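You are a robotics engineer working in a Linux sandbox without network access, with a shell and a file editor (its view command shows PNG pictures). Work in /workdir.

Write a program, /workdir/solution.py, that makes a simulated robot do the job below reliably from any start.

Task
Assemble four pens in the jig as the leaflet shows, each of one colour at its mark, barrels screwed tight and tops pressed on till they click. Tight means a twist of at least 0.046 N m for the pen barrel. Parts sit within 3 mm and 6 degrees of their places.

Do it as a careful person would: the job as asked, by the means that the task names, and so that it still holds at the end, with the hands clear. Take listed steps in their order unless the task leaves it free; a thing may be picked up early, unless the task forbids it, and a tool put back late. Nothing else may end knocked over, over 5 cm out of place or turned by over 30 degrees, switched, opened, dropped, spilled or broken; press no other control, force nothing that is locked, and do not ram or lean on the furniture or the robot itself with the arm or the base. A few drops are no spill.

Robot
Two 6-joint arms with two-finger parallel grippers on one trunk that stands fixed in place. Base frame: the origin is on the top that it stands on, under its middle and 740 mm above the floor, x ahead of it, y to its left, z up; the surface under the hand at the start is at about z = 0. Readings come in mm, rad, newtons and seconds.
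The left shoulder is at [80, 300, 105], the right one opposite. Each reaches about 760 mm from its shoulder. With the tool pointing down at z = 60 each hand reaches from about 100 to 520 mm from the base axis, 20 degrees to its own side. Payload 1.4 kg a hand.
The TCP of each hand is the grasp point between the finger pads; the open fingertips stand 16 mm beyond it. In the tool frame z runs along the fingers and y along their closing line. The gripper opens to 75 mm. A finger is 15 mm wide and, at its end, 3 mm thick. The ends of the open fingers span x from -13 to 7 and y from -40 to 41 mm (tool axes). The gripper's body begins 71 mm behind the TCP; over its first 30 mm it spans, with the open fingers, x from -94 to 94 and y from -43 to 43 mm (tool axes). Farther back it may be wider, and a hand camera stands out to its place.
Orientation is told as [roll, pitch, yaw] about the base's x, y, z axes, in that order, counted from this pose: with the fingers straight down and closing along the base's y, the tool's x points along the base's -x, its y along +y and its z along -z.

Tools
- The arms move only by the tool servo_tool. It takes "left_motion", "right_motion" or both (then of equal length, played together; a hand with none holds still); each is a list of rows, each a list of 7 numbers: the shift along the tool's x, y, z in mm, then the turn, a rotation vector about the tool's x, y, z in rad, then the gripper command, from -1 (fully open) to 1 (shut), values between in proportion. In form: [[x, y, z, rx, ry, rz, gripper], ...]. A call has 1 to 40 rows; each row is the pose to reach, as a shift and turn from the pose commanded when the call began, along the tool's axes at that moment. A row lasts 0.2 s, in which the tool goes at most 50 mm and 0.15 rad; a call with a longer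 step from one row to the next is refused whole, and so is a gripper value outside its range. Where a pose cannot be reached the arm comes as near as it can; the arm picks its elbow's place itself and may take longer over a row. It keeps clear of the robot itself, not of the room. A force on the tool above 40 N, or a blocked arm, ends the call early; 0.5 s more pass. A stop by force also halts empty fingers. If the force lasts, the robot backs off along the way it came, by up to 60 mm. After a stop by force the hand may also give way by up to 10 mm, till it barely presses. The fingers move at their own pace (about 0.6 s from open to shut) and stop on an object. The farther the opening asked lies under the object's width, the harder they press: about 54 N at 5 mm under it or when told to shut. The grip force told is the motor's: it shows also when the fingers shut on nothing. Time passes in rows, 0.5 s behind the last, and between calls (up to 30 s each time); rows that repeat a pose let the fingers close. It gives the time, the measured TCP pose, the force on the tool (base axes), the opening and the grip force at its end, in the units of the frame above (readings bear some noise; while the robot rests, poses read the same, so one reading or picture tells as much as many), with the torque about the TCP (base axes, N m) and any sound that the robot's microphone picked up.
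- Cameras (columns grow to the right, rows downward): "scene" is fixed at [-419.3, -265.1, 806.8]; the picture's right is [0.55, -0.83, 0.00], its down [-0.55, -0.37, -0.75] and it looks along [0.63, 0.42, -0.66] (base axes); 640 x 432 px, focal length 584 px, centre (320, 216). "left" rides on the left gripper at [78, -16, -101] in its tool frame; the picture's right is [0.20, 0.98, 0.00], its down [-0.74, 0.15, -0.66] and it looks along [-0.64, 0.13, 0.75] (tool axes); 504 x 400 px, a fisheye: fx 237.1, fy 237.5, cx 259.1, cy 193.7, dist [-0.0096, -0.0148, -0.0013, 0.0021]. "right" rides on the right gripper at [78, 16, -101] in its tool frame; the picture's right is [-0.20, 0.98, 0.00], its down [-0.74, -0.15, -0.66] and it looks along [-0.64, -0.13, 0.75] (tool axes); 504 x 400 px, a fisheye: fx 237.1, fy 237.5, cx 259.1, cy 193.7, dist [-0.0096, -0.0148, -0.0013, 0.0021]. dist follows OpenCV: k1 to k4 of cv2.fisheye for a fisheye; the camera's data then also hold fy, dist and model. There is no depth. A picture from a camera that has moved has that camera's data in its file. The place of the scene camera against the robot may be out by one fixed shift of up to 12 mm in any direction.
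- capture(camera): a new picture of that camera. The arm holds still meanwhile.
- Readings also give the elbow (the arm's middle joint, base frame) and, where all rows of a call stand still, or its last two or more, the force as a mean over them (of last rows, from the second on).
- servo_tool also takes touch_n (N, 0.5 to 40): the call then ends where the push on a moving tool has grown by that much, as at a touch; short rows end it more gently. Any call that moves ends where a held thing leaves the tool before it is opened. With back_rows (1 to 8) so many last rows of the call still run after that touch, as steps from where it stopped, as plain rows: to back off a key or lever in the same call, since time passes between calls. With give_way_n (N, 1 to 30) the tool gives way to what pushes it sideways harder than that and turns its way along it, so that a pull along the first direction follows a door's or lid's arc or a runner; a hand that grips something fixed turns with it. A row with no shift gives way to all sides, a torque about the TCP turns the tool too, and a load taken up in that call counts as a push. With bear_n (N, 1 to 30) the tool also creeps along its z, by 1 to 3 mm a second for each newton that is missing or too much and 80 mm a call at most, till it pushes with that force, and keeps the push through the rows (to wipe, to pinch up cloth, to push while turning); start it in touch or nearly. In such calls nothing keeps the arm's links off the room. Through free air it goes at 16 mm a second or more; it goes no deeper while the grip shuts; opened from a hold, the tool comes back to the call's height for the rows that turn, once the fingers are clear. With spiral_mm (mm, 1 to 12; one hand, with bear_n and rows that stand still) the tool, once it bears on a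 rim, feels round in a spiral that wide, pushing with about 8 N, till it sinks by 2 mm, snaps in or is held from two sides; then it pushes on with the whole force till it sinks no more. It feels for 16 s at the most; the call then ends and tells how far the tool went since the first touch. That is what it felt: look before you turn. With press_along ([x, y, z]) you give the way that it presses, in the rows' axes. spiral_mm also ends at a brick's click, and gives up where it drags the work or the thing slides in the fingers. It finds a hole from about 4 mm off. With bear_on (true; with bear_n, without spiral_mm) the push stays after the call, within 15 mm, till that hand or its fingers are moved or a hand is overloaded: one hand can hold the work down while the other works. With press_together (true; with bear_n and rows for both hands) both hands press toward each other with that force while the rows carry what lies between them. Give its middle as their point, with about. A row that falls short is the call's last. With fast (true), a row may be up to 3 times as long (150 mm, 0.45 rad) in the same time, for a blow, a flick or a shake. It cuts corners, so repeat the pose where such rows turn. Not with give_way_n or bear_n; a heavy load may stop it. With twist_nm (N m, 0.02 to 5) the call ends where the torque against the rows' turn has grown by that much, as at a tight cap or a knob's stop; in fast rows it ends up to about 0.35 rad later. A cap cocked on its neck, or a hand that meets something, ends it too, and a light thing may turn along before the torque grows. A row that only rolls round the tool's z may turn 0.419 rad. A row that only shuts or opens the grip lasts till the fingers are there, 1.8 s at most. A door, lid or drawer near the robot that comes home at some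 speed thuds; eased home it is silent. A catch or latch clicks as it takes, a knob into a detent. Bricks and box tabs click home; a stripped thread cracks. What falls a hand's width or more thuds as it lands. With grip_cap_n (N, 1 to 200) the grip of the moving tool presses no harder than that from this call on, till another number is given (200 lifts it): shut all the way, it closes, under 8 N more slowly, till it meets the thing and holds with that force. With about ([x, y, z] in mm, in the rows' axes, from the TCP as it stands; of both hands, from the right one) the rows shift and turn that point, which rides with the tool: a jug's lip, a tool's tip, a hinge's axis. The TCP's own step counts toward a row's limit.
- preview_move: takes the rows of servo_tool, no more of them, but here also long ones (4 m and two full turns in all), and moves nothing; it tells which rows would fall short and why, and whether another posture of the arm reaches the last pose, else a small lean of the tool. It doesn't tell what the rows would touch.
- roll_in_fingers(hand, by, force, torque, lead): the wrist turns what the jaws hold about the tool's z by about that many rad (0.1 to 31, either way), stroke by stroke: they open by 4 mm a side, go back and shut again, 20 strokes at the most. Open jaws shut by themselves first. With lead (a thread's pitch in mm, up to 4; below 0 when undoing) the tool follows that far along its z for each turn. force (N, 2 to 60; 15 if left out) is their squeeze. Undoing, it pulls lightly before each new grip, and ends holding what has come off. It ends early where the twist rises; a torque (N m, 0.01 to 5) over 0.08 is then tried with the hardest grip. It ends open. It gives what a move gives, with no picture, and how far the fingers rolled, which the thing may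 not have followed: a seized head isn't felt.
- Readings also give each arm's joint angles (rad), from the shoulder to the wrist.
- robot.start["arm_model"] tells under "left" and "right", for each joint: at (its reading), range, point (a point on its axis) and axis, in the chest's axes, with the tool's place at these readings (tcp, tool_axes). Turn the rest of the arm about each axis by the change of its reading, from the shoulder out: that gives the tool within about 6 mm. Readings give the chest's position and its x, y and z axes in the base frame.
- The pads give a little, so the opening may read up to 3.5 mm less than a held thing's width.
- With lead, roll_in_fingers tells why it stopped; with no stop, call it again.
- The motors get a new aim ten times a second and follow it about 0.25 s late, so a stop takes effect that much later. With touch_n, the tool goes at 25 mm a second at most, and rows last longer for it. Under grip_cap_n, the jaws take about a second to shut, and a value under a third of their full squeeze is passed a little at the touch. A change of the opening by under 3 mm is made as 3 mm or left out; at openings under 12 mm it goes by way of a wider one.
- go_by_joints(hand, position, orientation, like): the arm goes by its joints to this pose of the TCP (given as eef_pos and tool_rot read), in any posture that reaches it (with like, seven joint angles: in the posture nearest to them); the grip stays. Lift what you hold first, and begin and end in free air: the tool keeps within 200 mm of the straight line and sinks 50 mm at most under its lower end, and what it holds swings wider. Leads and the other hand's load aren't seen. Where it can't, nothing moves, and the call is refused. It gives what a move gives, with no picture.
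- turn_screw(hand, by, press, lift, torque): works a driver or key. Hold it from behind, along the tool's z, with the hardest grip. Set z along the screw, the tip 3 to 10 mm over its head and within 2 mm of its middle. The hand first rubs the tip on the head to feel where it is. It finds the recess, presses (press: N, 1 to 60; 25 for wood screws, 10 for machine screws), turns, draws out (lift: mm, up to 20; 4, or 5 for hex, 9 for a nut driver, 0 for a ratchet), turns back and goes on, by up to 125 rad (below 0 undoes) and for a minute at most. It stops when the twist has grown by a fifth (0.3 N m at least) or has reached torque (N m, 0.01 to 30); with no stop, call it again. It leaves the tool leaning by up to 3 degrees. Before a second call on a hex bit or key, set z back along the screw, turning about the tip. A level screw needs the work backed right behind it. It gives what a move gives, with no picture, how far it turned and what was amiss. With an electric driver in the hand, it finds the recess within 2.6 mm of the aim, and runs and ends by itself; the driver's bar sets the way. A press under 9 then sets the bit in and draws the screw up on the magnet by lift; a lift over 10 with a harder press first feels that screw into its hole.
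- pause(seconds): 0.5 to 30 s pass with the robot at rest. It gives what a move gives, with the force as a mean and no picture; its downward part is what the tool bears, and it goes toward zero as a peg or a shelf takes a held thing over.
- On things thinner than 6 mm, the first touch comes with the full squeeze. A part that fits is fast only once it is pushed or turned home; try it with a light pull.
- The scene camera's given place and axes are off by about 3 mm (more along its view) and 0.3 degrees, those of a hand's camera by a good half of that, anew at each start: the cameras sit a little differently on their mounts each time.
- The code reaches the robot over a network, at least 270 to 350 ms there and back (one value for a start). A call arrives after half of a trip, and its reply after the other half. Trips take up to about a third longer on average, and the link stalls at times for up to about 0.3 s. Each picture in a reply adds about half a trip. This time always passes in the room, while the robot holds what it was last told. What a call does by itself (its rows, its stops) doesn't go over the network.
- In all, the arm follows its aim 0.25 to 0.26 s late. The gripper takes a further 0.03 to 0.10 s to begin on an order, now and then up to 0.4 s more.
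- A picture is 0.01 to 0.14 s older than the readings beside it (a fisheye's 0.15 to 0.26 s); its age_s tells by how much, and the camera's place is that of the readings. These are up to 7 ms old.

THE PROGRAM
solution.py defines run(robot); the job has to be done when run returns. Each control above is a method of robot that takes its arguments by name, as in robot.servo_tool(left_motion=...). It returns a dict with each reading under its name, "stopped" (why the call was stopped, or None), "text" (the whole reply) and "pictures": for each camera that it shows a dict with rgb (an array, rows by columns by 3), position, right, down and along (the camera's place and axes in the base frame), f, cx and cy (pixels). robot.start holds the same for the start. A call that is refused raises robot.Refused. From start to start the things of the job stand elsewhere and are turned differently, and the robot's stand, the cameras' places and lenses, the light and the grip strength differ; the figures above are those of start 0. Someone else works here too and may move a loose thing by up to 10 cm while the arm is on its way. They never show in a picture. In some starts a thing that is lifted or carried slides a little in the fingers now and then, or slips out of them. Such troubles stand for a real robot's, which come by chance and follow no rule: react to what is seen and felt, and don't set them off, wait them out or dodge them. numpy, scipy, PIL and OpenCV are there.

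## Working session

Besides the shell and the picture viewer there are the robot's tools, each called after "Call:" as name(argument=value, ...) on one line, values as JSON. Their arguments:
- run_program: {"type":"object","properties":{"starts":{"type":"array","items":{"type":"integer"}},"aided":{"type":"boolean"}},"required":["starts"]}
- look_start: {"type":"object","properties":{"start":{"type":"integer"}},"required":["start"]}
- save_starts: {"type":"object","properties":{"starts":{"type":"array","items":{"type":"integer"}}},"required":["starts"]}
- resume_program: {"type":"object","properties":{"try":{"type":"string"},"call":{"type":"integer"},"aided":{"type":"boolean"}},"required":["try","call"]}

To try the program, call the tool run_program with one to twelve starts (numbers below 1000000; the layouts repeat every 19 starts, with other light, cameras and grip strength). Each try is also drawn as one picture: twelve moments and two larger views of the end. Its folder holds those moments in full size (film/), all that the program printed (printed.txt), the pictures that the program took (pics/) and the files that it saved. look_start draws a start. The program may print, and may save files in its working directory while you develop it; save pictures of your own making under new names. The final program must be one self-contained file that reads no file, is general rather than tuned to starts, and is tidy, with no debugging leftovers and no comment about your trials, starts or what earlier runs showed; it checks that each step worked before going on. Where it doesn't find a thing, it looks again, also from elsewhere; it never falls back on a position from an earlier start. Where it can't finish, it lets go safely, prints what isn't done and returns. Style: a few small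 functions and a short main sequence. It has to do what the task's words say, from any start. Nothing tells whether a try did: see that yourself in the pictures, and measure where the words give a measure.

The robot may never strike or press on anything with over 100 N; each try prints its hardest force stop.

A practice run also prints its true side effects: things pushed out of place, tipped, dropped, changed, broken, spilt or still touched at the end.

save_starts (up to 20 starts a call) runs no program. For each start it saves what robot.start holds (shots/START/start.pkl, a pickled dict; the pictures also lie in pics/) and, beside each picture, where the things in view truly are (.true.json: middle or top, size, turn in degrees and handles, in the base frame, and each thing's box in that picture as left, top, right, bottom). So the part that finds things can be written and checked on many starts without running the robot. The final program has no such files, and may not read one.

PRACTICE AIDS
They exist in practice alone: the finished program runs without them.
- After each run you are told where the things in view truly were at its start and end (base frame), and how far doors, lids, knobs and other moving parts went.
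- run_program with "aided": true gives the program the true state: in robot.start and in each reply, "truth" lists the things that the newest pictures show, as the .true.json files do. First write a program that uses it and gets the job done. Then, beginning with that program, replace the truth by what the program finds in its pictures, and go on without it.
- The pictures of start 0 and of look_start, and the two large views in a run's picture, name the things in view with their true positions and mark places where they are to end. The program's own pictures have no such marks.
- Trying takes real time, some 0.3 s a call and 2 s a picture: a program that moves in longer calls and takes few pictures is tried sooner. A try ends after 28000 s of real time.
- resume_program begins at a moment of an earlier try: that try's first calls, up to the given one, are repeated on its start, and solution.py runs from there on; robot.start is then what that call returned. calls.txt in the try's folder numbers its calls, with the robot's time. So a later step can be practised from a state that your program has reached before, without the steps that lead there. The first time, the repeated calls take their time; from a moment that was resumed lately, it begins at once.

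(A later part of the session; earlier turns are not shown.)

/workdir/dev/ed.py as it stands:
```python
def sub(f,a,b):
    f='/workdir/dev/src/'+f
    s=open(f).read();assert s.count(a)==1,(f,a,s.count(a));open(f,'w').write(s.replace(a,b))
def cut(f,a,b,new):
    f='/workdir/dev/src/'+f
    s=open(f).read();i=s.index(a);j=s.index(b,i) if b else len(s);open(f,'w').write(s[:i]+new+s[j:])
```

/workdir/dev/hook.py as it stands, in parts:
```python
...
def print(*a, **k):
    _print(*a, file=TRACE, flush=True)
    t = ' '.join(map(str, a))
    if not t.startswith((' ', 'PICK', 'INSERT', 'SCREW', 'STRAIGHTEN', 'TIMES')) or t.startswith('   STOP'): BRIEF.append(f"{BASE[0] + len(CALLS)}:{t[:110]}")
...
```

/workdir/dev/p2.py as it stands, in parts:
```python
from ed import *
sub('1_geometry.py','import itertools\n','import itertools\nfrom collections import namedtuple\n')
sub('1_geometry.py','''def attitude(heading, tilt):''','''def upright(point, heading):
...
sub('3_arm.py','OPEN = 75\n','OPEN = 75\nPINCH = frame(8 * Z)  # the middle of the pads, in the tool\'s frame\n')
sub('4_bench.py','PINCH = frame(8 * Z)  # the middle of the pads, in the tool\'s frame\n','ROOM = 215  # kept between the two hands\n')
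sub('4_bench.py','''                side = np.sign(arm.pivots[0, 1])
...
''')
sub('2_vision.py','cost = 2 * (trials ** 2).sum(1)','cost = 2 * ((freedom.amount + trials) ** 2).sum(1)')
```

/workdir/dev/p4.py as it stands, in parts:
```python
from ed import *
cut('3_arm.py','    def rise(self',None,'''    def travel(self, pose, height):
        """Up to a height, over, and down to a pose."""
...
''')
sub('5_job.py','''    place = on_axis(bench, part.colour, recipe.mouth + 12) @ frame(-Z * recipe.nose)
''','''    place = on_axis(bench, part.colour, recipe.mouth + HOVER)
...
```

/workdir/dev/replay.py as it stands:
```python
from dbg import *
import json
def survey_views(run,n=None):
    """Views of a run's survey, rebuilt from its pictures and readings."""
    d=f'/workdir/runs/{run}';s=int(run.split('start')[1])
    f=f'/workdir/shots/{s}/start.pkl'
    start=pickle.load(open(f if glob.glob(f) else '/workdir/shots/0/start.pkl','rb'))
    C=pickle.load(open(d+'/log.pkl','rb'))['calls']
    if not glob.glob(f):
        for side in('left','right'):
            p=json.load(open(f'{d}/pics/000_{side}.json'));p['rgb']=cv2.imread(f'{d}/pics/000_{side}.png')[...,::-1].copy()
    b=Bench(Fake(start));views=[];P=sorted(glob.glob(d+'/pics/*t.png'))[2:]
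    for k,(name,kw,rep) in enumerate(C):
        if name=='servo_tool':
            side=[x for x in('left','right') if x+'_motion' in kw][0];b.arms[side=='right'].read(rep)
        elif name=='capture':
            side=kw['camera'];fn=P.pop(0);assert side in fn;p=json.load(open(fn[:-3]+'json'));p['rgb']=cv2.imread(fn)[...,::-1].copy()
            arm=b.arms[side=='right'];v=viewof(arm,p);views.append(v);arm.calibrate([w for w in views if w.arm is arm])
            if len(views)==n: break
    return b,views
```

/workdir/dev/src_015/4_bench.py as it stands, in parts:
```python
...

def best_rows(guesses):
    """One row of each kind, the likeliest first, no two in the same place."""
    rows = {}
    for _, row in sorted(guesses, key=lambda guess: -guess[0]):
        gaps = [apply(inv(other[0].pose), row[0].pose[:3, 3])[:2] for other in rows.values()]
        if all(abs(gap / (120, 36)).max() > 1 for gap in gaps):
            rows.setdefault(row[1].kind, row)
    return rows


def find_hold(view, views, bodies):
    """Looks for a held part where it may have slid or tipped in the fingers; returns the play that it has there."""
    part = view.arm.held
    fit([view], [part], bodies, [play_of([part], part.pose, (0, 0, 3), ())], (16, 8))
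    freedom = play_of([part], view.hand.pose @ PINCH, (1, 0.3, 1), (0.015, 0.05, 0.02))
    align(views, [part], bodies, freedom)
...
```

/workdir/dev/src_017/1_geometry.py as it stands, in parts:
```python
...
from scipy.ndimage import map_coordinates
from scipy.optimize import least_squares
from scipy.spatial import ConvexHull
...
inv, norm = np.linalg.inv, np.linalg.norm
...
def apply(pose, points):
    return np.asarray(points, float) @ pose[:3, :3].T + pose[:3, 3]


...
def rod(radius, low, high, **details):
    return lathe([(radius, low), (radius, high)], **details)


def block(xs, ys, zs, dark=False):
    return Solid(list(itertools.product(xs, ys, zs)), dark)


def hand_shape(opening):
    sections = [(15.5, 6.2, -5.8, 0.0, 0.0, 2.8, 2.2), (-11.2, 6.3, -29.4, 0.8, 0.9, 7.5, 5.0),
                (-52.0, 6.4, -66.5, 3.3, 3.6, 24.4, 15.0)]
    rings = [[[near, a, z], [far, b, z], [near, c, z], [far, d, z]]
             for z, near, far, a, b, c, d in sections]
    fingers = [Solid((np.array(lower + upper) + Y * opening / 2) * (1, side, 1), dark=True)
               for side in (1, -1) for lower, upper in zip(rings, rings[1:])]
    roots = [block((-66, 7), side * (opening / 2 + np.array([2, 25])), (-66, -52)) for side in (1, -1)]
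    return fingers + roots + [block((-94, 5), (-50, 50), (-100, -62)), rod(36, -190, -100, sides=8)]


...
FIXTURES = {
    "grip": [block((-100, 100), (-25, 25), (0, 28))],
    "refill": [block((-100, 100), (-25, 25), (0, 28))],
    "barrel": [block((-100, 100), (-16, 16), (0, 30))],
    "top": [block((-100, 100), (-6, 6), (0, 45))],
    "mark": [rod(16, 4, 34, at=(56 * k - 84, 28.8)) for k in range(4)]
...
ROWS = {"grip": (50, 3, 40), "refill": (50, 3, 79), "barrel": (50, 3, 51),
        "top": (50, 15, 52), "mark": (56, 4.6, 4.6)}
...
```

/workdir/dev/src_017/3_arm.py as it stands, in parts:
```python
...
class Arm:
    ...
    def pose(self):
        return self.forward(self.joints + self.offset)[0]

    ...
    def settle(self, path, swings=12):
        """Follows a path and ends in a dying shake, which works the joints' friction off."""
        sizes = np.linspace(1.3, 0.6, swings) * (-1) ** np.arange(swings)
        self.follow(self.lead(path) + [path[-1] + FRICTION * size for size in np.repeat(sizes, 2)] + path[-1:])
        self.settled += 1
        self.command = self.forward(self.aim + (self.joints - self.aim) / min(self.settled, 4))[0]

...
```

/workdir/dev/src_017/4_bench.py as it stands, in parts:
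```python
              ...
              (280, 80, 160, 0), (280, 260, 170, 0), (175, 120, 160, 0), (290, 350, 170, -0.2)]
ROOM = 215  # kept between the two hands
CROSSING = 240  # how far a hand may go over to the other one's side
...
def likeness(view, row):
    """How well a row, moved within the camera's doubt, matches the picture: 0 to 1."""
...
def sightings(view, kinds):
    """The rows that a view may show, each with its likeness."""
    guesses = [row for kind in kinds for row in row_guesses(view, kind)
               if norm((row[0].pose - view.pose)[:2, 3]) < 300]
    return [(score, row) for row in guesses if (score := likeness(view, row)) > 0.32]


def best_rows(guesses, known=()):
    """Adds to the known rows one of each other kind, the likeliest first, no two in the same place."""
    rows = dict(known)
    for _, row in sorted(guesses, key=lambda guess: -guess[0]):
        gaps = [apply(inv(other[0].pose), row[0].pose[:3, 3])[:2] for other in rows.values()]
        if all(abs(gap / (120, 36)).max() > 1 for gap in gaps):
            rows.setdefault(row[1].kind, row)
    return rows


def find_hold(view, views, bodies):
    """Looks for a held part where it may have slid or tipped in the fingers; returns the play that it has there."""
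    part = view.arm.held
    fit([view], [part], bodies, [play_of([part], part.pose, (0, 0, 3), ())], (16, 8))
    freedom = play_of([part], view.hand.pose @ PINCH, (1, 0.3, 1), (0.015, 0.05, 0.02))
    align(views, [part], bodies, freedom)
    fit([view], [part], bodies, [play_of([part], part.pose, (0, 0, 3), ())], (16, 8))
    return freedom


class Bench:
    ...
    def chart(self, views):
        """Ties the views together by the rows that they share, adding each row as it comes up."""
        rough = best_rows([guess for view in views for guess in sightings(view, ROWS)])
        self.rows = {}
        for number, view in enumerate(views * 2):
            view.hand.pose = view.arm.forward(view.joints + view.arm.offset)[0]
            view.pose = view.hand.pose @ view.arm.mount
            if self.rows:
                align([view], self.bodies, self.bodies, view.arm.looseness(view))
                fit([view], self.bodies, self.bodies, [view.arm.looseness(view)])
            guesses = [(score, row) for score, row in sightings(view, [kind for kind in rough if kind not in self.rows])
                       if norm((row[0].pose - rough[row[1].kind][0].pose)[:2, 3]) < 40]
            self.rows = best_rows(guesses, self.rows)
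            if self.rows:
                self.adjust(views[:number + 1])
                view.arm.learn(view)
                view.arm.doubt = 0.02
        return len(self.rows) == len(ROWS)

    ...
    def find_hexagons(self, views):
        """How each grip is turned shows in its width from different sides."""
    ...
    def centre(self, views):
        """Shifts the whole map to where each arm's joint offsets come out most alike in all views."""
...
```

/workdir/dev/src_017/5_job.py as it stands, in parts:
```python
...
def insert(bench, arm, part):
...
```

```bash
cd /workdir/dev; cat /tmp/holes2.py; cat /tmp/lean.py; grep -n "INSERT.*barrel" -A40 ../runs/017_start28/trace.txt | grep -v settle | sed -n 1,120p | cut -c1-220
```

```text
import sys;sys.path.insert(0,'/workdir/dev')
from dbg import *
import core
S=pickle.load(open('/tmp/leanS.pkl','rb'))
def holes(r,z): return [rod(r,z,z+0.02,dark=True,at=(50*k-75,0)) for k in range(4)]
def setfx(zg,zr,zb):
    FIXTURES['grip']=[block((-100,100),(-25,25),(0,zg))]+holes(7.3,zg)
    FIXTURES['refill']=[block((-100,100),(-25,25),(0,zr))]+holes(2.8,zr)
    FIXTURES['barrel']=[block((-100,100),(-16,16),(0,zb))]+holes(6.55,zb)
def trial(S):
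    R=[];sup=[]
    for s,k,col,e,t in S:
        b=bench_of(e);b.look(b.eyes,col);top=b.part('top',col)
        R.append((top.point(27)-b.socket(col)[:3,3])[:2]-t);sup.append([b.support[b.rows[k][0]] for k in ('grip','refill','barrel')]+[sum(b.support.values())])
    R=np.array(R);return R.mean(0),R.std(0),np.mean(sup,0)
if __name__=='__main__':
    sub=S[::3]
    print('none',trial(sub))
    for z in eval(sys.argv[1]):
        setfx(*z);print(z,trial(sub),flush=True)
import re,sys,glob,numpy as np
SH={0:(0,0),1:(0,0),7:(0,0),9:(0,0),11:(0,0),14:(0,0),18:(0,0),3:(-50,0),10:(-50,0),6:(50,100),12:(50,0),13:(0,50)}
for d in sorted(glob.glob(f'/workdir/runs/{sys.argv[1]}_*')):
    s=int(d.split('start')[1]);dx,dy=SH.get(s%19,(50,-50));print('==',s)
    col=None;out=''
    for l in open(d+'/trace.txt'):
        m=re.match(r'(PICK|INSERT|STRAIGHTEN|SCREW) (\w+) (\w+)',l)
        if m:
            if m[1] in('SCREW','PICK') or (m[1]=='INSERT' and False): print(out) if '(' in out else 0;out=f'{m[1]} {m[2]} {m[3]}:'
            col,kind=m[2],m[3]
        m=re.search(r'look (\d+).*sock \[(.*?)\] TRUE \(\[(.*?)\], (\S+),',l)
        if m and kind=='top':
            e=np.array(m[2].split(),float);t=np.array(m[3].split(','),float)[:2]-(230+dx,dy+{'blue':104,'red':48,'green':-8,'black':-64}[col]-2)
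            out+=f' [{m[1]}] est({e[0]:.1f},{e[1]:.1f}) true({t[0]:.0f},{t[1]:.0f},{m[4]})'
    print(out)
171:INSERT blue barrel call 248 robot 638.5 real 920
172-  look 50 call 256 sup 91/905 miss [-10.05  -5.15  58.77] lean [0.01 0.02] hold [ 0.1   0.18 -0.92] [-0.36  0.  ] pen [-0.77  0.36] foot 122.8 TRUE ([220.0, 101.0, 156.0], -62.0, 2, [121.0, 191.0])
175-  look 51 call 260 sup 105/890 miss [-2.46  2.12 60.75] lean [-0.   -0.01] hold [ 0.65  0.23 -1.67] [-0.35 -0.  ] pen [-0.64  0.51] foot 124.7 TRUE ([227.0, 108.0, 158.0], -61.0, 0, [123.0, 193.0])
176-  lower 106 left -6.3 off [-1.77 -0.61] F [-0.1, 0.0, -2.3] w 12.9
177-  lower 78 left -6.0 off [-2.75  0.04] F [2.1, 6.2, 2.0] w 12.9
179-  look 52 call 265 sup 105/759 miss [0.4  0.83 2.51] lean [0. 0.] hold [ 0.62  0.38 -1.36] [-0.35  0.01] pen [ 0.32 -1.23] foot 66.5 TRUE ([230.0, 105.0, 101.0], -62.0, 1, [65.0, 136.0])
180-  lower 60 left 0.4 off [-0.89  0.05] F [0.5, 1.5, -0.1] w 12.9
181-  lower 60 left 3.9 off [-0.05 -0.27] F [0.1, -0.9, 0.7] w 12.9
182-  WOBBLE 3.9189635861119
183-  lower 71 left 3.8 off [0.1  1.12] F [-0.8, -2.7, -1.3] w 12.9
185-  look 53 call 272 sup 94/764 miss [0.06 0.02 6.37] lean [-0.   -0.01] hold [ 0.53  0.47 -1.54] [-0.34  0.01] pen [ 0.88 -1.47] foot 70.3 TRUE ([230.0, 104.0, 104.0], -62.0, 0, [69.0, 139.0])
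186-  lower 60 left 2.8 off [-0.55  0.3 ] F [-2.0, -5.1, -2.6] w 12.9
187-  lower 60 left 3.5 off [0.2  0.48] F [-4.6, -8.1, -4.5] w 12.9
188-  WOBBLE 3.4990796590613655
189-  lower 71 left 3.8 off [-0.59  0.49] F [-1.8, -5.8, -1.7] w 12.9
191-  look 54 call 279 sup 96/768 miss [0.26 0.13 7.84] lean [ 0.   -0.01] hold [ 0.54  0.52 -2.21] [-0.35  0.01] pen [ 0.86 -1.17] foot 71.8 TRUE ([230.0, 105.0, 106.0], -62.0, 1, [70.0, 141.0])
192-  lower 60 left 0.5 off [-0.86  0.14] F [0.6, 0.9, -0.9] w 12.9
193-  lower 60 left 3.1 off [ 0.33 -0.25] F [-1.9, -2.9, -2.1] w 12.9
194-  WOBBLE 3.075799412447566
195-  lower 71 left 3.7 off [0.53 1.22] F [-1.0, -4.0, -2.5] w 12.9
196-blue barrel: it does not go in
197-  truth scene [('pen barrel', [230.0, 106.0, 109.0], -62.0, 1), ('pen barrel', [255.0, -160.0, 38.0], -90.0, 0), ('pen barrel', [205.0, -160.0, 38.0], -90.0, 0)]
198-  truth left [('pen barrel', [230.0, 106.0, 109.0], -62.0, 1), ('pen barrel', [255.0, -160.0, 38.0], -90.0, 0), ('pen barrel', [205.0, -160.0, 38.0], -90.0, 0)]
199-  truth right [('pen barrel', [230.0, 106.0, 109.0], -62.0, 1), ('pen barrel', [255.0, -160.0, 38.0], -90.0, 0), ('pen barrel', [205.0, -160.0, 38.0], -90.0, 0)]
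200:INSERT blue barrel call 287 robot 750.1 real 1043
201-  look 56 call 292 sup 109/776 miss [-0.   -4.62 69.34] lean [-0.   -0.01] hold [ 1.19  0.49 -2.78] [-0.35  0.  ] pen [0.29 1.79] foot 133.3 TRUE ([230.0, 104.0, 167.0], -62.0, 1, [132.0, 202.0])
203-  look 57 call 295 sup 87/764 miss [ 1.19  7.65 52.18] lean [-0.    0.01] hold [ 1.25  0.47 -2.8 ] [-0.34  0.  ] pen [-0.13 -0.61] foot 116.2 TRUE ([231.0, 114.0, 150.0], -62.0, 2, [114.0, 185.0])
205-  look 58 call 298 sup 101/770 miss [-0.88 -4.73 57.69] lean [ 0. -0.] hold [ 1.71  0.46 -2.7 ] [-0.33  0.  ] pen [-0.2  1.9] foot 121.6 TRUE ([229.0, 104.0, 156.0], -62.0, 2, [120.0, 191.0])
208-  look 59 call 302 sup 90/761 miss [-0.26  7.54 54.59] lean [0.   0.02] hold [ 1.44  0.47 -2.69] [-0.34  0.  ] pen [-0.66 -0.72] foot 118.6 TRUE ([229.0, 114.0, 152.0], -61.0, 2, [117.0, 187.0])
211-  look 60 call 306 sup 91/684 miss [-2.36 -4.8  56.66] lean [0.01 0.  ] hold [ 1.6   0.43 -2.59] [-0.34 -0.  ] pen [-0.81  2.16] foot 120.6 TRUE ([227.0, 104.0, 155.0], -62.0, 2, [120.0, 191.0])
213-  look 61 call 309 sup 103/711 miss [-4.71  6.22 60.79] lean [-0. -0.] hold [ 1.49  0.47 -2.66] [-0.34  0.  ] pen [-0.16  1.97] foot 124.7 TRUE ([225.0, 115.0, 159.0], -61.0, 1, [124.0, 194.0])
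215-  look 62 call 312 sup 92/755 miss [ 0.23  7.96 60.01] lean [0.   0.01] hold [ 1.14  0.48 -2.93] [-0.35  0.  ] pen [-0.45 -0.39] foot 124.0 TRUE ([230.0, 115.0, 157.0], -62.0, 1, [122.0, 193.0])
216-blue barrel: the hand does not come to rest over its pen
217-  truth scene [('pen barrel', [230.0, 115.0, 157.0], -62.0, 1), ('pen barrel', [255.0, -160.0, 38.0], -90.0, 0), ('pen barrel', [305.0, -160.0, 38.0], -90.0, 0), ('pen barrel', [205.0, -160.0, 38.0], -90.0, 0)]
218-  truth left [('pen barrel', [230.0, 115.0, 157.0], -62.0, 1), ('pen barrel', [255.0, -160.0, 38.0], -90.0, 0), ('pen barrel', [305.0, -160.0, 38.0], -90.0, 0), ('pen barrel', [205.0, -160.0, 38.0], -90.0, 0)]
219-  truth right [('pen barrel', [230.0, 115.0, 158.0], -62.0, 1), ('pen barrel', [255.0, -160.0, 38.0], -90.0, 0), ('pen barrel', [305.0, -160.0, 38.0], -90.0, 0), ('pen barrel', [205.0, -160.0, 38.0], -90.0, 0)]
220:INSERT blue barrel call 316 robot 817.4 real 1132
221-  look 64 call 321 sup 112/776 miss [-2.43 -0.16 73.82] lean [-0.01 -0.02] hold [ 1.06  0.5  -3.28] [-0.35  0.  ] pen [0.79 0.02] foot 137.8 TRUE ([228.0, 106.0, 171.0], -62.0, 1, [136.0, 206.0])
223-  look 65 call 324 sup 99/762 miss [ 3.9   0.81 60.33] lean [-0.01 -0.01] hold [ 0.97  0.43 -2.94] [-0.35  0.  ] pen [0.03 0.38] foot 124.3 TRUE ([234.0, 108.0, 158.0], -63.0, 1, [123.0, 193.0])
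225-  look 66 call 327 sup 110/780 miss [ 0.32  3.68 57.73] lean [-0.01 -0.01] hold [ 1.23  0.44 -2.47] [-0.34  0.  ] pen [-0.47 -1.96] foot 121.7 TRUE ([230.0, 108.0, 155.0], -62.0, 1, [120.0, 191.0])
228-  look 67 call 331 sup 77/692 miss [-1.84 -8.66 55.76] lean [ 0.01 -0.01] hold [ 1.5   0.37 -2.21] [-0.34 -0.  ] pen [-0.51  0.45] foot 119.8 TRUE ([228.0, 99.0, 154.0], -63.0, 2, [119.0, 189.0])
230-  look 68 call 334 sup 99/771 miss [-2.69  1.27 57.22] lean [-0.    0.01] hold [ 1.28  0.42 -2.39] [-0.34  0.  ] pen [0.61 0.04] foot 121.2 TRUE ([228.0, 108.0, 155.0], -62.0, 2, [120.0, 190.0])
232-  look 69 call 337 sup 93/785 miss [ 2.68  0.7  57.62] lean [0.   0.01] hold [ 1.05  0.44 -2.86] [-0.35  0.  ] pen [-0.62  0.14] foot 121.6 TRUE ([232.0, 108.0, 155.0], -63.0, 2, [120.0, 190.0])
235-  look 70 call 341 sup 104/751 miss [-2.87 -0.05 59.47] lean [-0.   -0.01] hold [ 1.26  0.44 -2.32] [-0.34  0.  ] pen [ 0.51 -0.36] foot 123.5 TRUE ([228.0, 106.0, 157.0], -62.0, 1, [122.0, 193.0])
236-blue barrel: the hand does not come to rest over its pen
237-  truth scene [('pen barrel', [228.0, 106.0, 157.0], -62.0, 1), ('pen barrel', [255.0, -160.0, 38.0], -90.0, 0), ('pen barrel', [205.0, -160.0, 38.0], -90.0, 0)]
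238-  truth left [('pen barrel', [228.0, 106.0, 157.0], -62.0, 1), ('pen barrel', [255.0, -160.0, 38.0], -90.0, 0), ('pen barrel', [205.0, -160.0, 38.0], -90.0, 0)]
239-  truth right [('pen barrel', [228.0, 106.0, 157.0], -62.0, 1), ('pen barrel', [255.0, -160.0, 38.0], -90.0, 0), ('pen barrel', [205.0, -160.0, 38.0], -90.0, 0)]
240:INSERT blue barrel call 345 robot 884.7 real 1219
241-  look 72 call 350 sup 104/767 miss [ 0.17 -0.66 74.6 ] lean [-0.   -0.01] hold [ 0.89  0.45 -3.19] [-0.35  0.  ] pen [ 1.54 -0.31] foot 138.6 TRUE ([232.0, 106.0, 172.0], -63.0, 0, [137.0, 207.0])
244-  look 73 call 354 sup 96/776 miss [ 7.2  -0.63 52.56] lean [0. 0.] hold [ 0.82  0.38 -2.45] [-0.35  0.  ] pen [ 1.19 -0.33] foot 116.5 TRUE ([239.0, 106.0, 150.0], -64.0, 1, [115.0, 186.0])
248-  look 74 call 359 sup 93/762 miss [ 4.03 -1.88 55.97] lean [0.   0.01] hold [ 0.77  0.36 -2.62] [-0.35 -0.  ] pen [ 0.01 -0.8 ] foot 120.0 TRUE ([235.0, 104.0, 154.0], -64.0, 2, [118.0, 189.0])
251-  look 75 call 363 sup 108/771 miss [ 1.14 -2.8  57.15] lean [-0. -0.] hold [ 1.08  0.39 -2.39] [-0.34  0.  ] pen [-1.08 -0.87] foot 121.1 TRUE ([230.0, 103.0, 155.0], -63.0, 1, [120.0, 190.0])
254-  look 76 call 367 sup 83/664 miss [-4.   -6.39 60.09] lean [-0.   -0.01] hold [ 1.56  0.43 -2.47] [-0.34 -0.  ] pen [-1.32  1.65] foot 124.0 TRUE ([225.0, 103.0, 158.0], -62.0, 1, [122.0, 193.0])
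256-  look 77 call 370 sup 102/695 miss [-5.3   5.6  57.84] lean [0.   0.01] hold [ 1.41  0.46 -2.64] [-0.34  0.  ] pen [-0.41  1.81] foot 121.8 TRUE ([224.0, 115.0, 156.0], -62.0, 2, [120.0, 191.0])
259-  look 78 call 374 sup 109/774 miss [-1.    8.51 58.81] lean [-0. -0.] hold [ 1.49  0.49 -2.66] [-0.34  0.  ] pen [-0.94 -0.37] foot 122.8 TRUE ([228.0, 115.0, 156.0], -62.0, 2, [121.0, 192.0])
260-blue barrel: the hand does not come to rest over its pen
261-  truth scene [('pen barrel', [228.0, 115.0, 156.0], -62.0, 2), ('pen barrel', [255.0, -160.0, 38.0], -90.0, 0), ('pen barrel', [305.0, -160.0, 38.0], -90.0, 0), ('pen barrel', [205.0, -160.0, 38.0], -90.0, 0)]
262-  truth left [('pen barrel', [228.0, 115.0, 156.0], -62.0, 2), ('pen barrel', [255.0, -160.0, 38.0], -90.0, 0), ('pen barrel', [305.0, -160.0, 38.0], -90.0, 0), ('pen barrel', [205.0, -160.0, 38.0], -90.0, 0)]
263-  truth right [('pen barrel', [228.0, 115.0, 156.0], -62.0, 2), ('pen barrel', [255.0, -160.0, 38.0], -90.0, 0), ('pen barrel', [305.0, -160.0, 38.0], -90.0, 0), ('pen barrel', [205.0, -160.0, 38.0], -90.0, 0)]
264-  look 80 call 382 sup 50/75 miss [ 161.69 -238.81    4.47] lean [-0.15 -0.08] hold [ 7.48 -0.15 12.81] [-0.35  0.02] pen [ 0. -0.] foot 68.5 TRUE ([378.0, -143.0, 118.0], -94.0, 12, [82.0, 154.0])
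266-  look 81 call 384 sup 49/75 miss [ 161.52 -240.85    4.16] lean [-0.13 -0.08] hold [ 7.55 -0.3  12.46] [-0.36  0.02] pen [ 0. -0.] foot 68.2 TRUE ([379.0, -145.0, 118.0], -94.0, 14, [81.0, 154.0])
268-    grip (36,) 35.8 0.1
269-PICK red barrel call 388 robot 1011.9 real 1379
270-  plan [('right', 17, 40), ('right', 17, 68), ('right', 17, 11), ('left', 21, -39), ('right', 17, 97), ('left', 21, -68), ('left', 28, -11), ('left', 21, -97)]
271-  look 82 call 392 sup 65/741 miss [-4.68 -0.45 32.48] foot 3.0 lean [-0. -0.] off [-22. -10.  18.   1. -51.  -2.] sock  TRUE ([255.0, -160.0, 38.0], -90.0, 0, [3.0, 73.0])
273-  look 83 call 394 sup 64/699 miss [-12.53  -2.44   0.27] foot 3.0 lean [0. 0.] off [-21.  -6.  11.   7. -50.  -6.] sock  TRUE ([255.0, -160.0, 38.0], -90.0, 0, [3.0, 73.0])
275-  look 84 call 396 sup 63/690 miss [-8.18 -1.4   0.04] foot 3.0 lean [ 0. -0.] off [-24.  -3.  10.   8. -50.  -7.] sock  TRUE ([255.0, -160.0, 38.0], -90.0, 0, [3.0, 73.0])
277-  look 85 call 398 sup 65/694 miss [-7.55 -2.09 -0.08] foot 3.0 lean [ 0. -0.] off [-21.  -4.  10.   9. -51.  -5.] sock  TRUE ([255.0, -160.0, 38.0], -90.0, 0, [3.0, 73.0])
279-  look 86 call 400 sup 62/693 miss [-4.39 -0.31 -0.65] foot 3.0 lean [ 0. -0.] off [-21.  -3.   9.   9. -51.  -6.] sock  TRUE ([255.0, -160.0, 38.0], -90.0, 0, [3.0, 73.0])
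--
299:INSERT red barrel call 420 robot 1104.4 real 1458
300-  look 94 call 426 sup 107/1082 miss [-7.21 -3.98 66.62] lean [0.02 0.01] hold [-0.8   0.09 -1.45] [-0.29  0.  ] pen [ 0.8  -0.14] foot 130.6 TRUE ([224.0, 45.0, 164.0], -94.0, 1, [129.0, 199.0])
302-  look 95 call 429 sup 93/967 miss [ 1.08  0.84 56.19] lean [0.   0.01] hold [-0.52  0.12 -1.41] [-0.29  0.  ] pen [0.7  0.28] foot 120.2 TRUE ([232.0, 50.0, 155.0], -94.0, 0, [120.0, 190.0])
303-  lower 106 left -3.7 off [-0.45  0.52] F [2.2, 5.2, 3.6] w 12.6
304-  lower 78 left -3.3 off [-0.86 -0.81] F [-0.5, 1.6, -2.1] w 12.6
306-  look 96 call 434 sup 119/919 miss [1.31 0.52 3.5 ] lean [ 0.   -0.01] hold [-0.19  0.22 -1.87] [-0.28  0.  ] pen [ 0.49 -1.01] foot 67.5 TRUE ([232.0, 48.0, 102.0], -95.0, 0, [67.0, 137.0])
309-  look 97 call 438 sup 105/906 miss [ 0.05 -0.95  7.89] lean [-0.   -0.01] hold [-0.03  0.24 -2.1 ] [-0.28  0.  ] pen [ 0.54 -0.79] foot 71.9 TRUE ([230.0, 47.0, 106.0], -94.0, 1, [71.0, 141.0])
310-  lower 60 left 2.2 off [-0.78  0.78] F [-0.5, -1.8, -1.5] w 12.6
311-  lower 60 left 2.7 off [-0.55  0.53] F [0.5, -0.3, 0.2] w 12.6
312-  WOBBLE 2.7334398158654523
313-  lower 55 left 4.5 off [-0.3   0.31] F [0.0, -1.8, 0.2] w 12.6
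314-    grip (36,) 35.6 0.0
315-  look 98 call 446 sup 165/975 miss [10.02 -0.45 26.  ] foot 59.0 lean [ 0.01 -0.01] off [-24.  -3.  29.   6. -65.  -4.] sock [ 0.91 -1.55] TRUE ([230.0, 48.0, 94.0], -94.0, 0, [59.0, 129.0])
316-  match [0.85 0.82 0.78 0.74 0.7  0.67 0.64 0.61 0.58 0.55 0.53 0.51]
317-PICK green barrel call 446 robot None real 1541
318-  plan [('right', 12, 40), ('right', 12, 68), ('right', 12, 11), ('right', 12, 97), ('left', 26, -39), ('left', 26, -68), ('left', 33, -11), ('left', 28, -97)]
319-  look 99 call 450 sup 64/505 miss [11.08  1.41 35.05] foot 3.0 lean [ 0. -0.] off [-16.  -2.   8.   9. -51.   0.] sock  TRUE ([305.0, -160.0, 38.0], -90.0, 0, [3.0, 73.0])
321-  look 100 call 452 sup 59/499 miss [0.96 0.14 1.41] foot 3.0 lean [ 0.01 -0.  ] off [-21.   1.   4.  11. -52.  -3.] sock  TRUE ([305.0, -160.0, 38.0], -90.0, 0, [3.0, 73.0])
322-    grip (0, 25) 12.7 22.1
323:INSERT green barrel call 454 robot 1196.6 real 1564
324-  look 101 call 461 sup 126/1297 miss [-6.73 -6.01 65.34] lean [0.01 0.01] hold [ 1.79 -0.1   0.58] [-0.22  0.  ] pen [ 0.49 -0.57] foot 129.3 TRUE ([224.0, -13.0, 163.0], -70.0, 1, [128.0, 198.0])
326-  look 102 call 464 sup 129/1269 miss [ 2.47 -0.23 55.32] lean [-0. -0.] hold [ 1.79 -0.1   0.48] [-0.22  0.  ] pen [ 0.56 -0.66] foot 119.3 TRUE ([233.0, -8.0, 153.0], -70.0, 0, [118.0, 188.0])
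327-  lower 106 left -2.3 off [ 0.28 -0.08] F [2.6, 3.4, 0.8] w 12.7
328-  lower 78 left -1.9 off [-0.03 -0.78] F [1.7, 3.7, 0.5] w 12.7
330-  look 103 call 469 sup 122/1137 miss [1.28 0.73 7.27] lean [-0.   -0.01] hold [ 1.9  -0.05  0.33] [-0.22  0.  ] pen [-0.04 -0.93] foot 71.3 TRUE ([231.0, -8.0, 105.0], -70.0, 0, [70.0, 140.0])
332-  look 104 call 472 sup 120/1126 miss [ 0.35 -0.2   6.68] lean [-0. -0.] hold [2.02 0.03 0.16] [-0.21  0.  ] pen [-0.28 -0.68] foot 70.7 TRUE ([230.0, -8.0, 104.0], -70.0, 0, [69.0, 139.0])
333-  lower 60 left 4.7 off [-0.07 -0.57] F [1.5, 1.5, 3.9] w 12.7
334-  lower 60 left 1.2 off [-0.27 -0.16] F [1.3, -0.7, 0.8] w 12.7
335-  WOBBLE 1.215026779822594
336-  lower 55 left 4.9 off [-0.34 -0.77] F [-2.8, -3.4, 0.1] w 12.7
337-    grip (36,) 35.8 0.1
338-  look 105 call 480 sup 181/1166 miss [10.15 -1.03 27.35] foot 59.0 lean [-0.   -0.02] off [-16. -13.  32.   3. -48.   5.] sock [ 0.04 -1.98] TRUE ([230.0, -9.0, 94.0], -70.0, 1, [59.0, 129.0])
339-  match [0.82 0.8  0.76 0.72 0.69 0.66 0.62 0.59 0.55 0.53 0.51 0.49]
340-PICK black barrel call 480 robot None real 1647
341-  plan [('right', 10, 40), ('right', 10, 68), ('right', 10, 11), ('right', 10, 97), ('left', 19, -39), ('left', 17, -68), ('left', 24, -11), ('left', 17, -97)]
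342-  look 106 call 484 sup 65/638 miss [ 7.84 -2.54 36.89] foot 3.0 lean [-0. -0.] off [-18.  -9.  16.   6. -47.  -2.] sock  TRUE ([205.0, -160.0, 38.0], -90.0, 0, [3.0, 73.0])
344-  look 107 call 486 sup 63/575 miss [1.71 0.62 0.19] foot 3.0 lean [ 0. -0.] off [-23.  -4.  13.   7. -47.  -8.] sock  TRUE ([205.0, -160.0, 38.0], -90.0, 0, [3.0, 73.0])
345-    grip (0, 25) 12.9 17.2
346:INSERT black barrel call 488 robot 1282.0 real 1665
347-  look 108 call 494 sup 136/1367 miss [-3.96 -1.19 62.98] lean [0.01 0.01] hold [ 2.23  0.05 -0.42] [-0.17 -0.01] pen [ 0.25 -0.14] foot 127.0 TRUE ([227.0, -64.0, 161.0], -76.0, 1, [126.0, 196.0])
349-  look 109 call 497 sup 135/1346 miss [-1.21  2.6  57.59] lean [-0.01 -0.  ] hold [ 2.27  0.05 -0.45] [-0.17 -0.  ] pen [ 0.18 -0.2 ] foot 121.6 TRUE ([229.0, -60.0, 156.0], -75.0, 0, [121.0, 191.0])
350-  lower 106 left -1.5 off [-0.59 -0.32] F [0.3, 1.5, -0.3] w 12.7
351-  lower 78 left -0.3 off [-0.46  0.1 ] F [-0.7, 1.3, -0.3] w 12.7
353-  look 110 call 502 sup 127/1226 miss [0.61 0.14 5.3 ] lean [0. 0.] hold [ 2.42  0.05 -0.63] [-0.17 -0.  ] pen [ 0.26 -0.95] foot 69.3 TRUE ([231.0, -64.0, 104.0], -76.0, 1, [69.0, 139.0])
354-  lower 60 left 3.8 off [-0.17 -0.53] F [-0.7, -0.7, 1.5] w 12.7
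355-  lower 60 left 3.8 off [0.24 0.62] F [-0.2, -0.9, 1.2] w 12.7
356-  WOBBLE 3.7790430459509423
357-  lower 71 left 2.2 off [0.64 0.59] F [-0.1, 0.2, -0.1] w 12.7
359-  look 111 call 509 sup 129/1228 miss [-0.11 -0.22  5.35] lean [-0. -0.] hold [ 2.41  0.04 -0.62] [-0.17 -0.  ] pen [ 0.   -0.94] foot 69.3 TRUE ([230.0, -64.0, 104.0], -76.0, 1, [69.0, 139.0])
```

```bash
cd /workdir/dev; sed -n 171,262p ../runs/017_start28/trace.txt | grep -v truth | cut -c1-150
```

```text
INSERT blue barrel call 248 robot 638.5 real 920
  look 50 call 256 sup 91/905 miss [-10.05  -5.15  58.77] lean [0.01 0.02] hold [ 0.1   0.18 -0.92] [-0.36  0.  ] pen [-0.77  0.36] foot 122.8 TRUE ([
    settle [-0.97 -1.48 -1.86] [ 2.08 -5.72 16.01 -4.21  3.3  -0.06]
    settle [-0.51  0.21  2.86] [ 2.44 -1.79 -8.32  4.18  2.9  -0.58]
  look 51 call 260 sup 105/890 miss [-2.46  2.12 60.75] lean [-0.   -0.01] hold [ 0.65  0.23 -1.67] [-0.35 -0.  ] pen [-0.64  0.51] foot 124.7 TRUE ([
  lower 106 left -6.3 off [-1.77 -0.61] F [-0.1, 0.0, -2.3] w 12.9
  lower 78 left -6.0 off [-2.75  0.04] F [2.1, 6.2, 2.0] w 12.9
    settle [-0.02 -0.36 -3.03] [ 0.04  5.18  3.06 -0.55  0.8   0.08]
  look 52 call 265 sup 105/759 miss [0.4  0.83 2.51] lean [0. 0.] hold [ 0.62  0.38 -1.36] [-0.35  0.01] pen [ 0.32 -1.23] foot 66.5 TRUE ([230.0, 105
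  lower 60 left 0.4 off [-0.89  0.05] F [0.5, 1.5, -0.1] w 12.9
  lower 60 left 3.9 off [-0.05 -0.27] F [0.1, -0.9, 0.7] w 12.9
  WOBBLE 3.9189635861119
  lower 71 left 3.8 off [0.1  1.12] F [-0.8, -2.7, -1.3] w 12.9
    settle [ 0.16 -0.6   0.35] [-0.08 -6.11  8.27 -5.74  1.52 -1.92]
  look 53 call 272 sup 94/764 miss [0.06 0.02 6.37] lean [-0.   -0.01] hold [ 0.53  0.47 -1.54] [-0.34  0.01] pen [ 0.88 -1.47] foot 70.3 TRUE ([230.0
  lower 60 left 2.8 off [-0.55  0.3 ] F [-2.0, -5.1, -2.6] w 12.9
  lower 60 left 3.5 off [0.2  0.48] F [-4.6, -8.1, -4.5] w 12.9
  WOBBLE 3.4990796590613655
  lower 71 left 3.8 off [-0.59  0.49] F [-1.8, -5.8, -1.7] w 12.9
    settle [-0.37  0.78  1.61] [ 1.17 -5.17  2.63 -5.28 -0.9  -0.38]
  look 54 call 279 sup 96/768 miss [0.26 0.13 7.84] lean [ 0.   -0.01] hold [ 0.54  0.52 -2.21] [-0.35  0.01] pen [ 0.86 -1.17] foot 71.8 TRUE ([230.0
  lower 60 left 0.5 off [-0.86  0.14] F [0.6, 0.9, -0.9] w 12.9
  lower 60 left 3.1 off [ 0.33 -0.25] F [-1.9, -2.9, -2.1] w 12.9
  WOBBLE 3.075799412447566
  lower 71 left 3.7 off [0.53 1.22] F [-1.0, -4.0, -2.5] w 12.9
blue barrel: it does not go in
INSERT blue barrel call 287 robot 750.1 real 1043
  look 56 call 292 sup 109/776 miss [-0.   -4.62 69.34] lean [-0.   -0.01] hold [ 1.19  0.49 -2.78] [-0.35  0.  ] pen [0.29 1.79] foot 133.3 TRUE ([23
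    settle [-0.32 -0.64 -4.63] [ 0.17  3.48 12.11 -2.7   0.37  0.91]
  look 57 call 295 sup 87/764 miss [ 1.19  7.65 52.18] lean [-0.    0.01] hold [ 1.25  0.47 -2.8 ] [-0.34  0.  ] pen [-0.13 -0.61] foot 116.2 TRUE ([2
    settle [ 0.26  0.21 -0.91] [  0.5   10.05 -13.47  10.02   2.11  -0.7 ]
  look 58 call 298 sup 101/770 miss [-0.88 -4.73 57.69] lean [ 0. -0.] hold [ 1.71  0.46 -2.7 ] [-0.33  0.  ] pen [-0.2  1.9] foot 121.6 TRUE ([229.0,
    settle [-0.15  1.03 -0.36] [ 1.38  5.96 -8.67  2.85  0.78  0.76]
    settle [-0.71 -0.66 -2.15] [ 1.18 -0.69  9.5  -1.69  0.76  0.55]
  look 59 call 302 sup 90/761 miss [-0.26  7.54 54.59] lean [0.   0.02] hold [ 1.44  0.47 -2.69] [-0.34  0.  ] pen [-0.66 -0.72] foot 118.6 TRUE ([229
    settle [ 1.34  0.94 -0.55] [-2.17  6.01 -7.2   0.53 -0.54 -0.87]
    settle [-0.16  0.23 -0.62] [ 0.67  5.   -6.    4.59  1.28  3.62]
  look 60 call 306 sup 91/684 miss [-2.36 -4.8  56.66] lean [0.01 0.  ] hold [ 1.6   0.43 -2.59] [-0.34 -0.  ] pen [-0.81  2.16] foot 120.6 TRUE ([227
    settle [-0.61 -1.32  2.95] [ 0.02 -8.64  2.42  1.75 -0.78 -1.04]
  look 61 call 309 sup 103/711 miss [-4.71  6.22 60.79] lean [-0. -0.] hold [ 1.49  0.47 -2.66] [-0.34  0.  ] pen [-0.16  1.97] foot 124.7 TRUE ([225.
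    settle [ 0.14 -1.22  1.77] [-1.44  0.89 -9.55  9.94 -0.1   0.96]
  look 62 call 312 sup 92/755 miss [ 0.23  7.96 60.01] lean [0.   0.01] hold [ 1.14  0.48 -2.93] [-0.35  0.  ] pen [-0.45 -0.39] foot 124.0 TRUE ([230
blue barrel: the hand does not come to rest over its pen
INSERT blue barrel call 316 robot 817.4 real 1132
  look 64 call 321 sup 112/776 miss [-2.43 -0.16 73.82] lean [-0.01 -0.02] hold [ 1.06  0.5  -3.28] [-0.35  0.  ] pen [0.79 0.02] foot 137.8 TRUE ([22
    settle [-0.42  0.49  2.83] [ 2.88 -7.1   1.23 -4.36  4.31  0.78]
  look 65 call 324 sup 99/762 miss [ 3.9   0.81 60.33] lean [-0.01 -0.01] hold [ 0.97  0.43 -2.94] [-0.35  0.  ] pen [0.03 0.38] foot 124.3 TRUE ([234
    settle [-0.48 -0.08 -0.04] [ 1.28 -1.44  2.46 -0.87  0.86 -0.13]
  look 66 call 327 sup 110/780 miss [ 0.32  3.68 57.73] lean [-0.01 -0.01] hold [ 1.23  0.44 -2.47] [-0.34  0.  ] pen [-0.47 -1.96] foot 121.7 TRUE ([
    settle [-0.21 -0.34 -4.7 ] [ 0.67  3.15 13.25 -5.53  0.62 -2.68]
    settle [ 0.14  0.38 -1.3 ] [-0.34  2.56  1.17 -1.56 -0.2   2.9 ]
  look 67 call 331 sup 77/692 miss [-1.84 -8.66 55.76] lean [ 0.01 -0.01] hold [ 1.5   0.37 -2.21] [-0.34 -0.  ] pen [-0.51  0.45] foot 119.8 TRUE ([2
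    settle [ 0.19 -0.02 -0.73] [-0.84  3.53 -3.18  2.77 -1.18 -0.36]
  look 68 call 334 sup 99/771 miss [-2.69  1.27 57.22] lean [-0.    0.01] hold [ 1.28  0.42 -2.39] [-0.34  0.  ] pen [0.61 0.04] foot 121.2 TRUE ([228
    settle [-0.46  0.48 -0.56] [ 1.52  1.5  -0.18 -0.51  0.63  1.24]
  look 69 call 337 sup 93/785 miss [ 2.68  0.7  57.62] lean [0.   0.01] hold [ 1.05  0.44 -2.86] [-0.35  0.  ] pen [-0.62  0.14] foot 121.6 TRUE ([232
    settle [0.97 0.58 0.24] [-0.75 -0.77  1.   -4.59  2.24  0.36]
    settle [ 0.07 -0.95  1.54] [-0.95 -0.24 -6.35  7.18 -0.19 -0.77]
  look 70 call 341 sup 104/751 miss [-2.87 -0.05 59.47] lean [-0.   -0.01] hold [ 1.26  0.44 -2.32] [-0.34  0.  ] pen [ 0.51 -0.36] foot 123.5 TRUE ([
blue barrel: the hand does not come to rest over its pen
INSERT blue barrel call 345 robot 884.7 real 1219
  look 72 call 350 sup 104/767 miss [ 0.17 -0.66 74.6 ] lean [-0.   -0.01] hold [ 0.89  0.45 -3.19] [-0.35  0.  ] pen [ 1.54 -0.31] foot 138.6 TRUE ([
    settle [ 0.55  1.16 -1.04] [ -0.68   9.75 -11.81   4.86  -1.93  -1.56]
    settle [ 0.06 -0.09 -3.23] [-0.79  0.54 11.93 -6.68 -1.97 -1.66]
  look 73 call 354 sup 96/776 miss [ 7.2  -0.63 52.56] lean [0. 0.] hold [ 0.82  0.38 -2.45] [-0.35  0.  ] pen [ 1.19 -0.33] foot 116.5 TRUE ([239.0, 
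    settle [0.01 1.4  0.7 ] [ 1.14  1.29 -4.1  -2.56  0.02  0.88]
    settle [ 0.46 -0.52 -0.09] [-0.47  0.42 -0.58  1.71  2.38 -0.61]
    settle [-0.47 -0.99 -2.03] [ 0.01  1.64  4.57  2.4  -0.1   0.78]
  look 74 call 359 sup 93/762 miss [ 4.03 -1.88 55.97] lean [0.   0.01] hold [ 0.77  0.36 -2.62] [-0.35 -0.  ] pen [ 0.01 -0.8 ] foot 120.0 TRUE ([235
    settle [0.41 1.13 1.41] [-1.03  1.12 -6.7  -0.62 -3.15 -0.5 ]
    settle [-0.71  0.35 -0.6 ] [ 2.61  1.67 -0.43  0.61  2.05  0.11]
  look 75 call 363 sup 108/771 miss [ 1.14 -2.8  57.15] lean [-0. -0.] hold [ 1.08  0.39 -2.39] [-0.34  0.  ] pen [-1.08 -0.87] foot 121.1 TRUE ([230.
    settle [ 0.08 -1.16  1.52] [-1.56 -4.23  0.38  2.69 -0.91  0.17]
    settle [-0.41 -0.71  1.54] [ 0.5  -8.5   7.72 -4.16  1.63  3.93]
  look 76 call 367 sup 83/664 miss [-4.   -6.39 60.09] lean [-0.   -0.01] hold [ 1.56  0.43 -2.47] [-0.34 -0.  ] pen [-1.32  1.65] foot 124.0 TRUE ([2
    settle [0.25 0.24 1.66] [ -0.53   2.18 -10.43   5.13  -0.71  -0.82]
  look 77 call 370 sup 102/695 miss [-5.3   5.6  57.84] lean [0.   0.01] hold [ 1.41  0.46 -2.64] [-0.34  0.  ] pen [-0.41  1.81] foot 121.8 TRUE ([22
    settle [-0.48 -1.46  0.12] [-0.54 -4.93  7.26  0.74 -1.13 -0.91]
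    settle [-0.63 -0.12  0.89] [ 1.72 -2.83  1.19 -0.18  1.68  1.2 ]
  look 78 call 374 sup 109/774 miss [-1.    8.51 58.81] lean [-0. -0.] hold [ 1.49  0.49 -2.66] [-0.34  0.  ] pen [-0.94 -0.37] foot 122.8 TRUE ([228.
blue barrel: the hand does not come to rest over its pen
```

```bash
cd /workdir/dev; cat > /tmp/e1.py <<'EOF'
import sys;sys.path.insert(0,'/workdir/dev')
from ed import *
G,V,A,B,J='1_geometry.py','2_vision.py','3_arm.py','4_bench.py','5_job.py'
sub(G,"from scipy.optimize import least_squares","from scipy.optimize import least_squares, linear_sum_assignment")
sub(G,'''def hand_shape(opening):''','''def rack(half_width, bore):
    holes = [rod(bore, 30, 30.02, dark=True, at=(50 * k - 75, 0)) for k in range(4)]
    return [block((-100, 100), (-half_width, half_width), (0, 30)), *holes]


def hand_shape(opening):''')
sub(G,'''    "grip": [block((-100, 100), (-25, 25), (0, 28))],
    "refill": [block((-100, 100), (-25, 25), (0, 28))],
    "barrel": [block((-100, 100), (-16, 16), (0, 30))],
''','''    "grip": rack(25, 7.3),
    "refill": rack(25, 2.8),
    "barrel": rack(16, 6.55),
''')
sub(B,"likeness(view, row)) > 0.32]","likeness(view, row)) > 0.2]")
cut(B,"def best_rows(","def find_hold(",'''def best_rows(guesses):
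    """The likeliest choice of one row of each kind, no two in the same place."""
    kinds, places, best = list(ROWS), [], {}
    for score, row in sorted(guesses, key=lambda guess: -guess[0]):
        places.append(row[0].pose)
        place = next(k for k, pose in enumerate(places)
                     if (abs(apply(inv(pose), row[0].pose[:3, 3])[:2]) < (120, 36)).all())
        best.setdefault((kinds.index(row[1].kind), place), (score, row))
    scores = np.zeros((len(kinds), len(places)))
    for cell, (score, _) in best.items():
        scores[cell] = score
    return {kinds[cell[0]]: best[cell][1] for cell in zip(*linear_sum_assignment(-scores)) if cell in best}


''')
sub(B,"            self.rows = best_rows(guesses, self.rows)\n","            self.rows.update(best_rows(guesses))\n")
sub(B,"ROOM = 215","ROOM = 230")
sub(A,"min(self.settled, 4)","min(self.settled, 2)")
EOF
python3 /tmp/e1.py; python3 build.py hook.py; cat > /tmp/sv4.py <<'EOF'
import sys;sys.path.insert(0,'/workdir/dev')
from dbg import *
SH={0:(0,0),1:(0,0),7:(0,0),9:(0,0),11:(0,0),14:(0,0),18:(0,0),3:(-50,0),10:(-50,0),6:(50,100),12:(50,0),13:(0,50)}
NOM={'mark':(201,20),'grip':(280,205),'refill':(280,265),'barrel':(280,-160),'top':(280,-230)}
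from replay import survey_views
for run in sys.argv[1:]:
    s=int(run.split('start')[1]);sh=np.array(SH.get(s%19,(50,-50)));t=time.time()
    b,views=survey_views(run,6);ok=b.chart(views)
    if ok: b.find_hexagons(views);b.centre(views)
    print(run,ok,{k:str((r[0].pose[:2,3]-sh-NOM[k]).round(1))+''.join(x.colour[0] if x.colour!='black' else 'k' for x in r[1:]) for k,r in b.rows.items()},round(time.time()-t),flush=True)
EOF
(python3 /tmp/sv4.py 017_start22 017_start29 016_start0 016_start6 015_start13 > /tmp/o1 2>&1 &  python3 /tmp/sv4.py 015_start10 016_start12 016_start2 016_start4 015_start3 > /tmp/o2 2>&1; wait); cat /tmp/o1 /tmp/o2; for r in 017_start29 016_start0 016_start6 015_start13 015_start10; do head -5 ../runs/$r/trace.txt | cut -c1-70 | tr '\n' ' '; echo; done
```

```text
017_start22 True {'grip': '[1.2 2.4]rkbg', 'mark': '[4.3 0.5]brgk', 'barrel': '[7.2 2. ]krgb', 'top': '[8.4 2. ]bgrk', 'refill': '[0.4 2.9]gbkr'} 72
017_start29 True {'mark': '[ 9.4 -2.1]brgk', 'barrel': '[ 8.7 -2. ]krgb', 'top': '[ 8.7 -2.1]bgrk', 'grip': '[ 9.8 -2. ]rkbg', 'refill': '[10.3 -1.3]gbkr'} 67
016_start0 True {'barrel': '[10.1 -3.3]krgb', 'mark': '[12.8 -2.7]brgk', 'grip': '[15.7 -2.9]rkbg', 'refill': '[16.6 -2.3]gbkr', 'top': '[ 9.3 -3.3]bgrk'} 73
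016_start6 False {'top': '[11.5 14.4]bgrk', 'mark': '[ 3.9 11.9]brgk', 'grip': '[-2.4 14. ]rkbg', 'refill': '[-3.4 14.3]gbkr'} 40
015_start13 True {'refill': '[-1.3 -0.5]gbkr', 'barrel': '[-0.6 -0.4]krgb', 'mark': '[-0.9 -0.3]brgk', 'top': '[-0.2 -0.8]bgrk', 'grip': '[-1.3 -0.3]rkbg'} 66
015_start10 True {'mark': '[ 8.9 -1.6]brgk', 'barrel': '[ 8.7 -1.4]krgb', 'top': '[ 8.9 -1.5]bgrk', 'grip': '[ 8.7 -1.4]rkbg', 'refill': '[ 9.2 -0.7]gbkr'} 70
016_start12 True {'grip': '[ 6.3 -6.3]rkbg', 'mark': '[ 4.5 -5.1]brgk', 'barrel': '[ 2.2 -6.3]krgb', 'refill': '[ 7.  -6.3]gbkr', 'top': '[ 1.4 -6.6]bgrk'} 69
016_start2 True {'grip': '[10.3 -1.5]rkbg', 'mark': '[ 9.3 -1.7]brgk', 'refill': '[10.  -1.7]gbkr', 'barrel': '[ 8.3 -2.3]krgb', 'top': '[ 8.2 -2.5]bgrk'} 64
016_start4 True {'grip': '[-0.6  8.9]rkbg', 'mark': '[5.3 6.7]brgk', 'refill': '[-2.7  8.8]gbkr', 'barrel': '[10.6  8.8]krgb', 'top': '[12.8  8.7]bgrk'} 65
015_start3 True {'grip': '[-1.6  2.9]rkbg', 'mark': '[2.7 1.3]brgk', 'barrel': '[6.6 3.1]krgb', 'top': '[8.2 3. ]bgrk', 'refill': '[-2.5  3.6]gbkr'} 57
  mark [160.45  17.98] -90.0 ['blue', 'red', 'green', 'black']    top [ 239.24 -231.88] -0.2 ['blue', 'green', 'red', 'black']    grip [239.25 203.02] -0.1 ['red', 'black', 'blue', 'green'] [ 5.69     barrel [ 239.13 -161.75] -0.2 ['black', 'red', 'green', 'blue']    refill [239.7  263.48] -0.3 ['green', 'blue', 'black', 'red']  
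  mark [213.49  17.5 ] -90.8 ['blue', 'red', 'green', 'black']    barrel [ 289.98 -163.11] -0.9 ['black', 'red', 'green', 'blue']    refill [295.71 262.48] -0.9 ['green', 'blue', 'black', 'red']    grip [295.16 202.26] -0.9 ['red', 'black', 'blue', 'green'] [ 5.66 3   top [ 289.17 -233.15] -1.0 ['blue', 'green', 'red', 'black']  
  mark [254.71 105.98] -92.8 ['blue', 'red', 'green', 'black']    top [ 321.3  -147.75] -3.0 ['blue', 'green', 'red', 'black']    refill [345.75 346.76] -3.0 ['green', 'blue', 'black', 'red']    grip [342.31 286.67] -2.8 ['red', 'black', 'blue', 'green'] [ 8.6  2   barrel [324.62 -77.64] -3.0 ['black', 'red', 'green', 'blue']  
  barrel [ 276.33 -111.97] -0.1 ['black', 'red', 'green', 'blue']    mark [197.55  68.36] -90.1 ['blue', 'red', 'green', 'black']    refill [276.55 312.42] -0.2 ['green', 'blue', 'black', 'red']    grip [ 277.63 -112.27] -0.1 ['black', 'red', 'green', 'blue'] [ 9.16   top [ 276.53 -182.16] -0.1 ['blue', 'green', 'red', 'black']  
  mark [159.8   18.41] -89.9 ['blue', 'red', 'green', 'black']    top [ 239.06 -231.37] -0.1 ['blue', 'green', 'red', 'black']    grip [238.22 203.52] 0.0 ['red', 'black', 'blue', 'green'] [ 7.73 28   refill [238.75 263.88] -0.0 ['green', 'blue', 'black', 'red']    barrel [ 238.82 -161.3 ] -0.0 ['black', 'red', 'green', 'blue']  
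```

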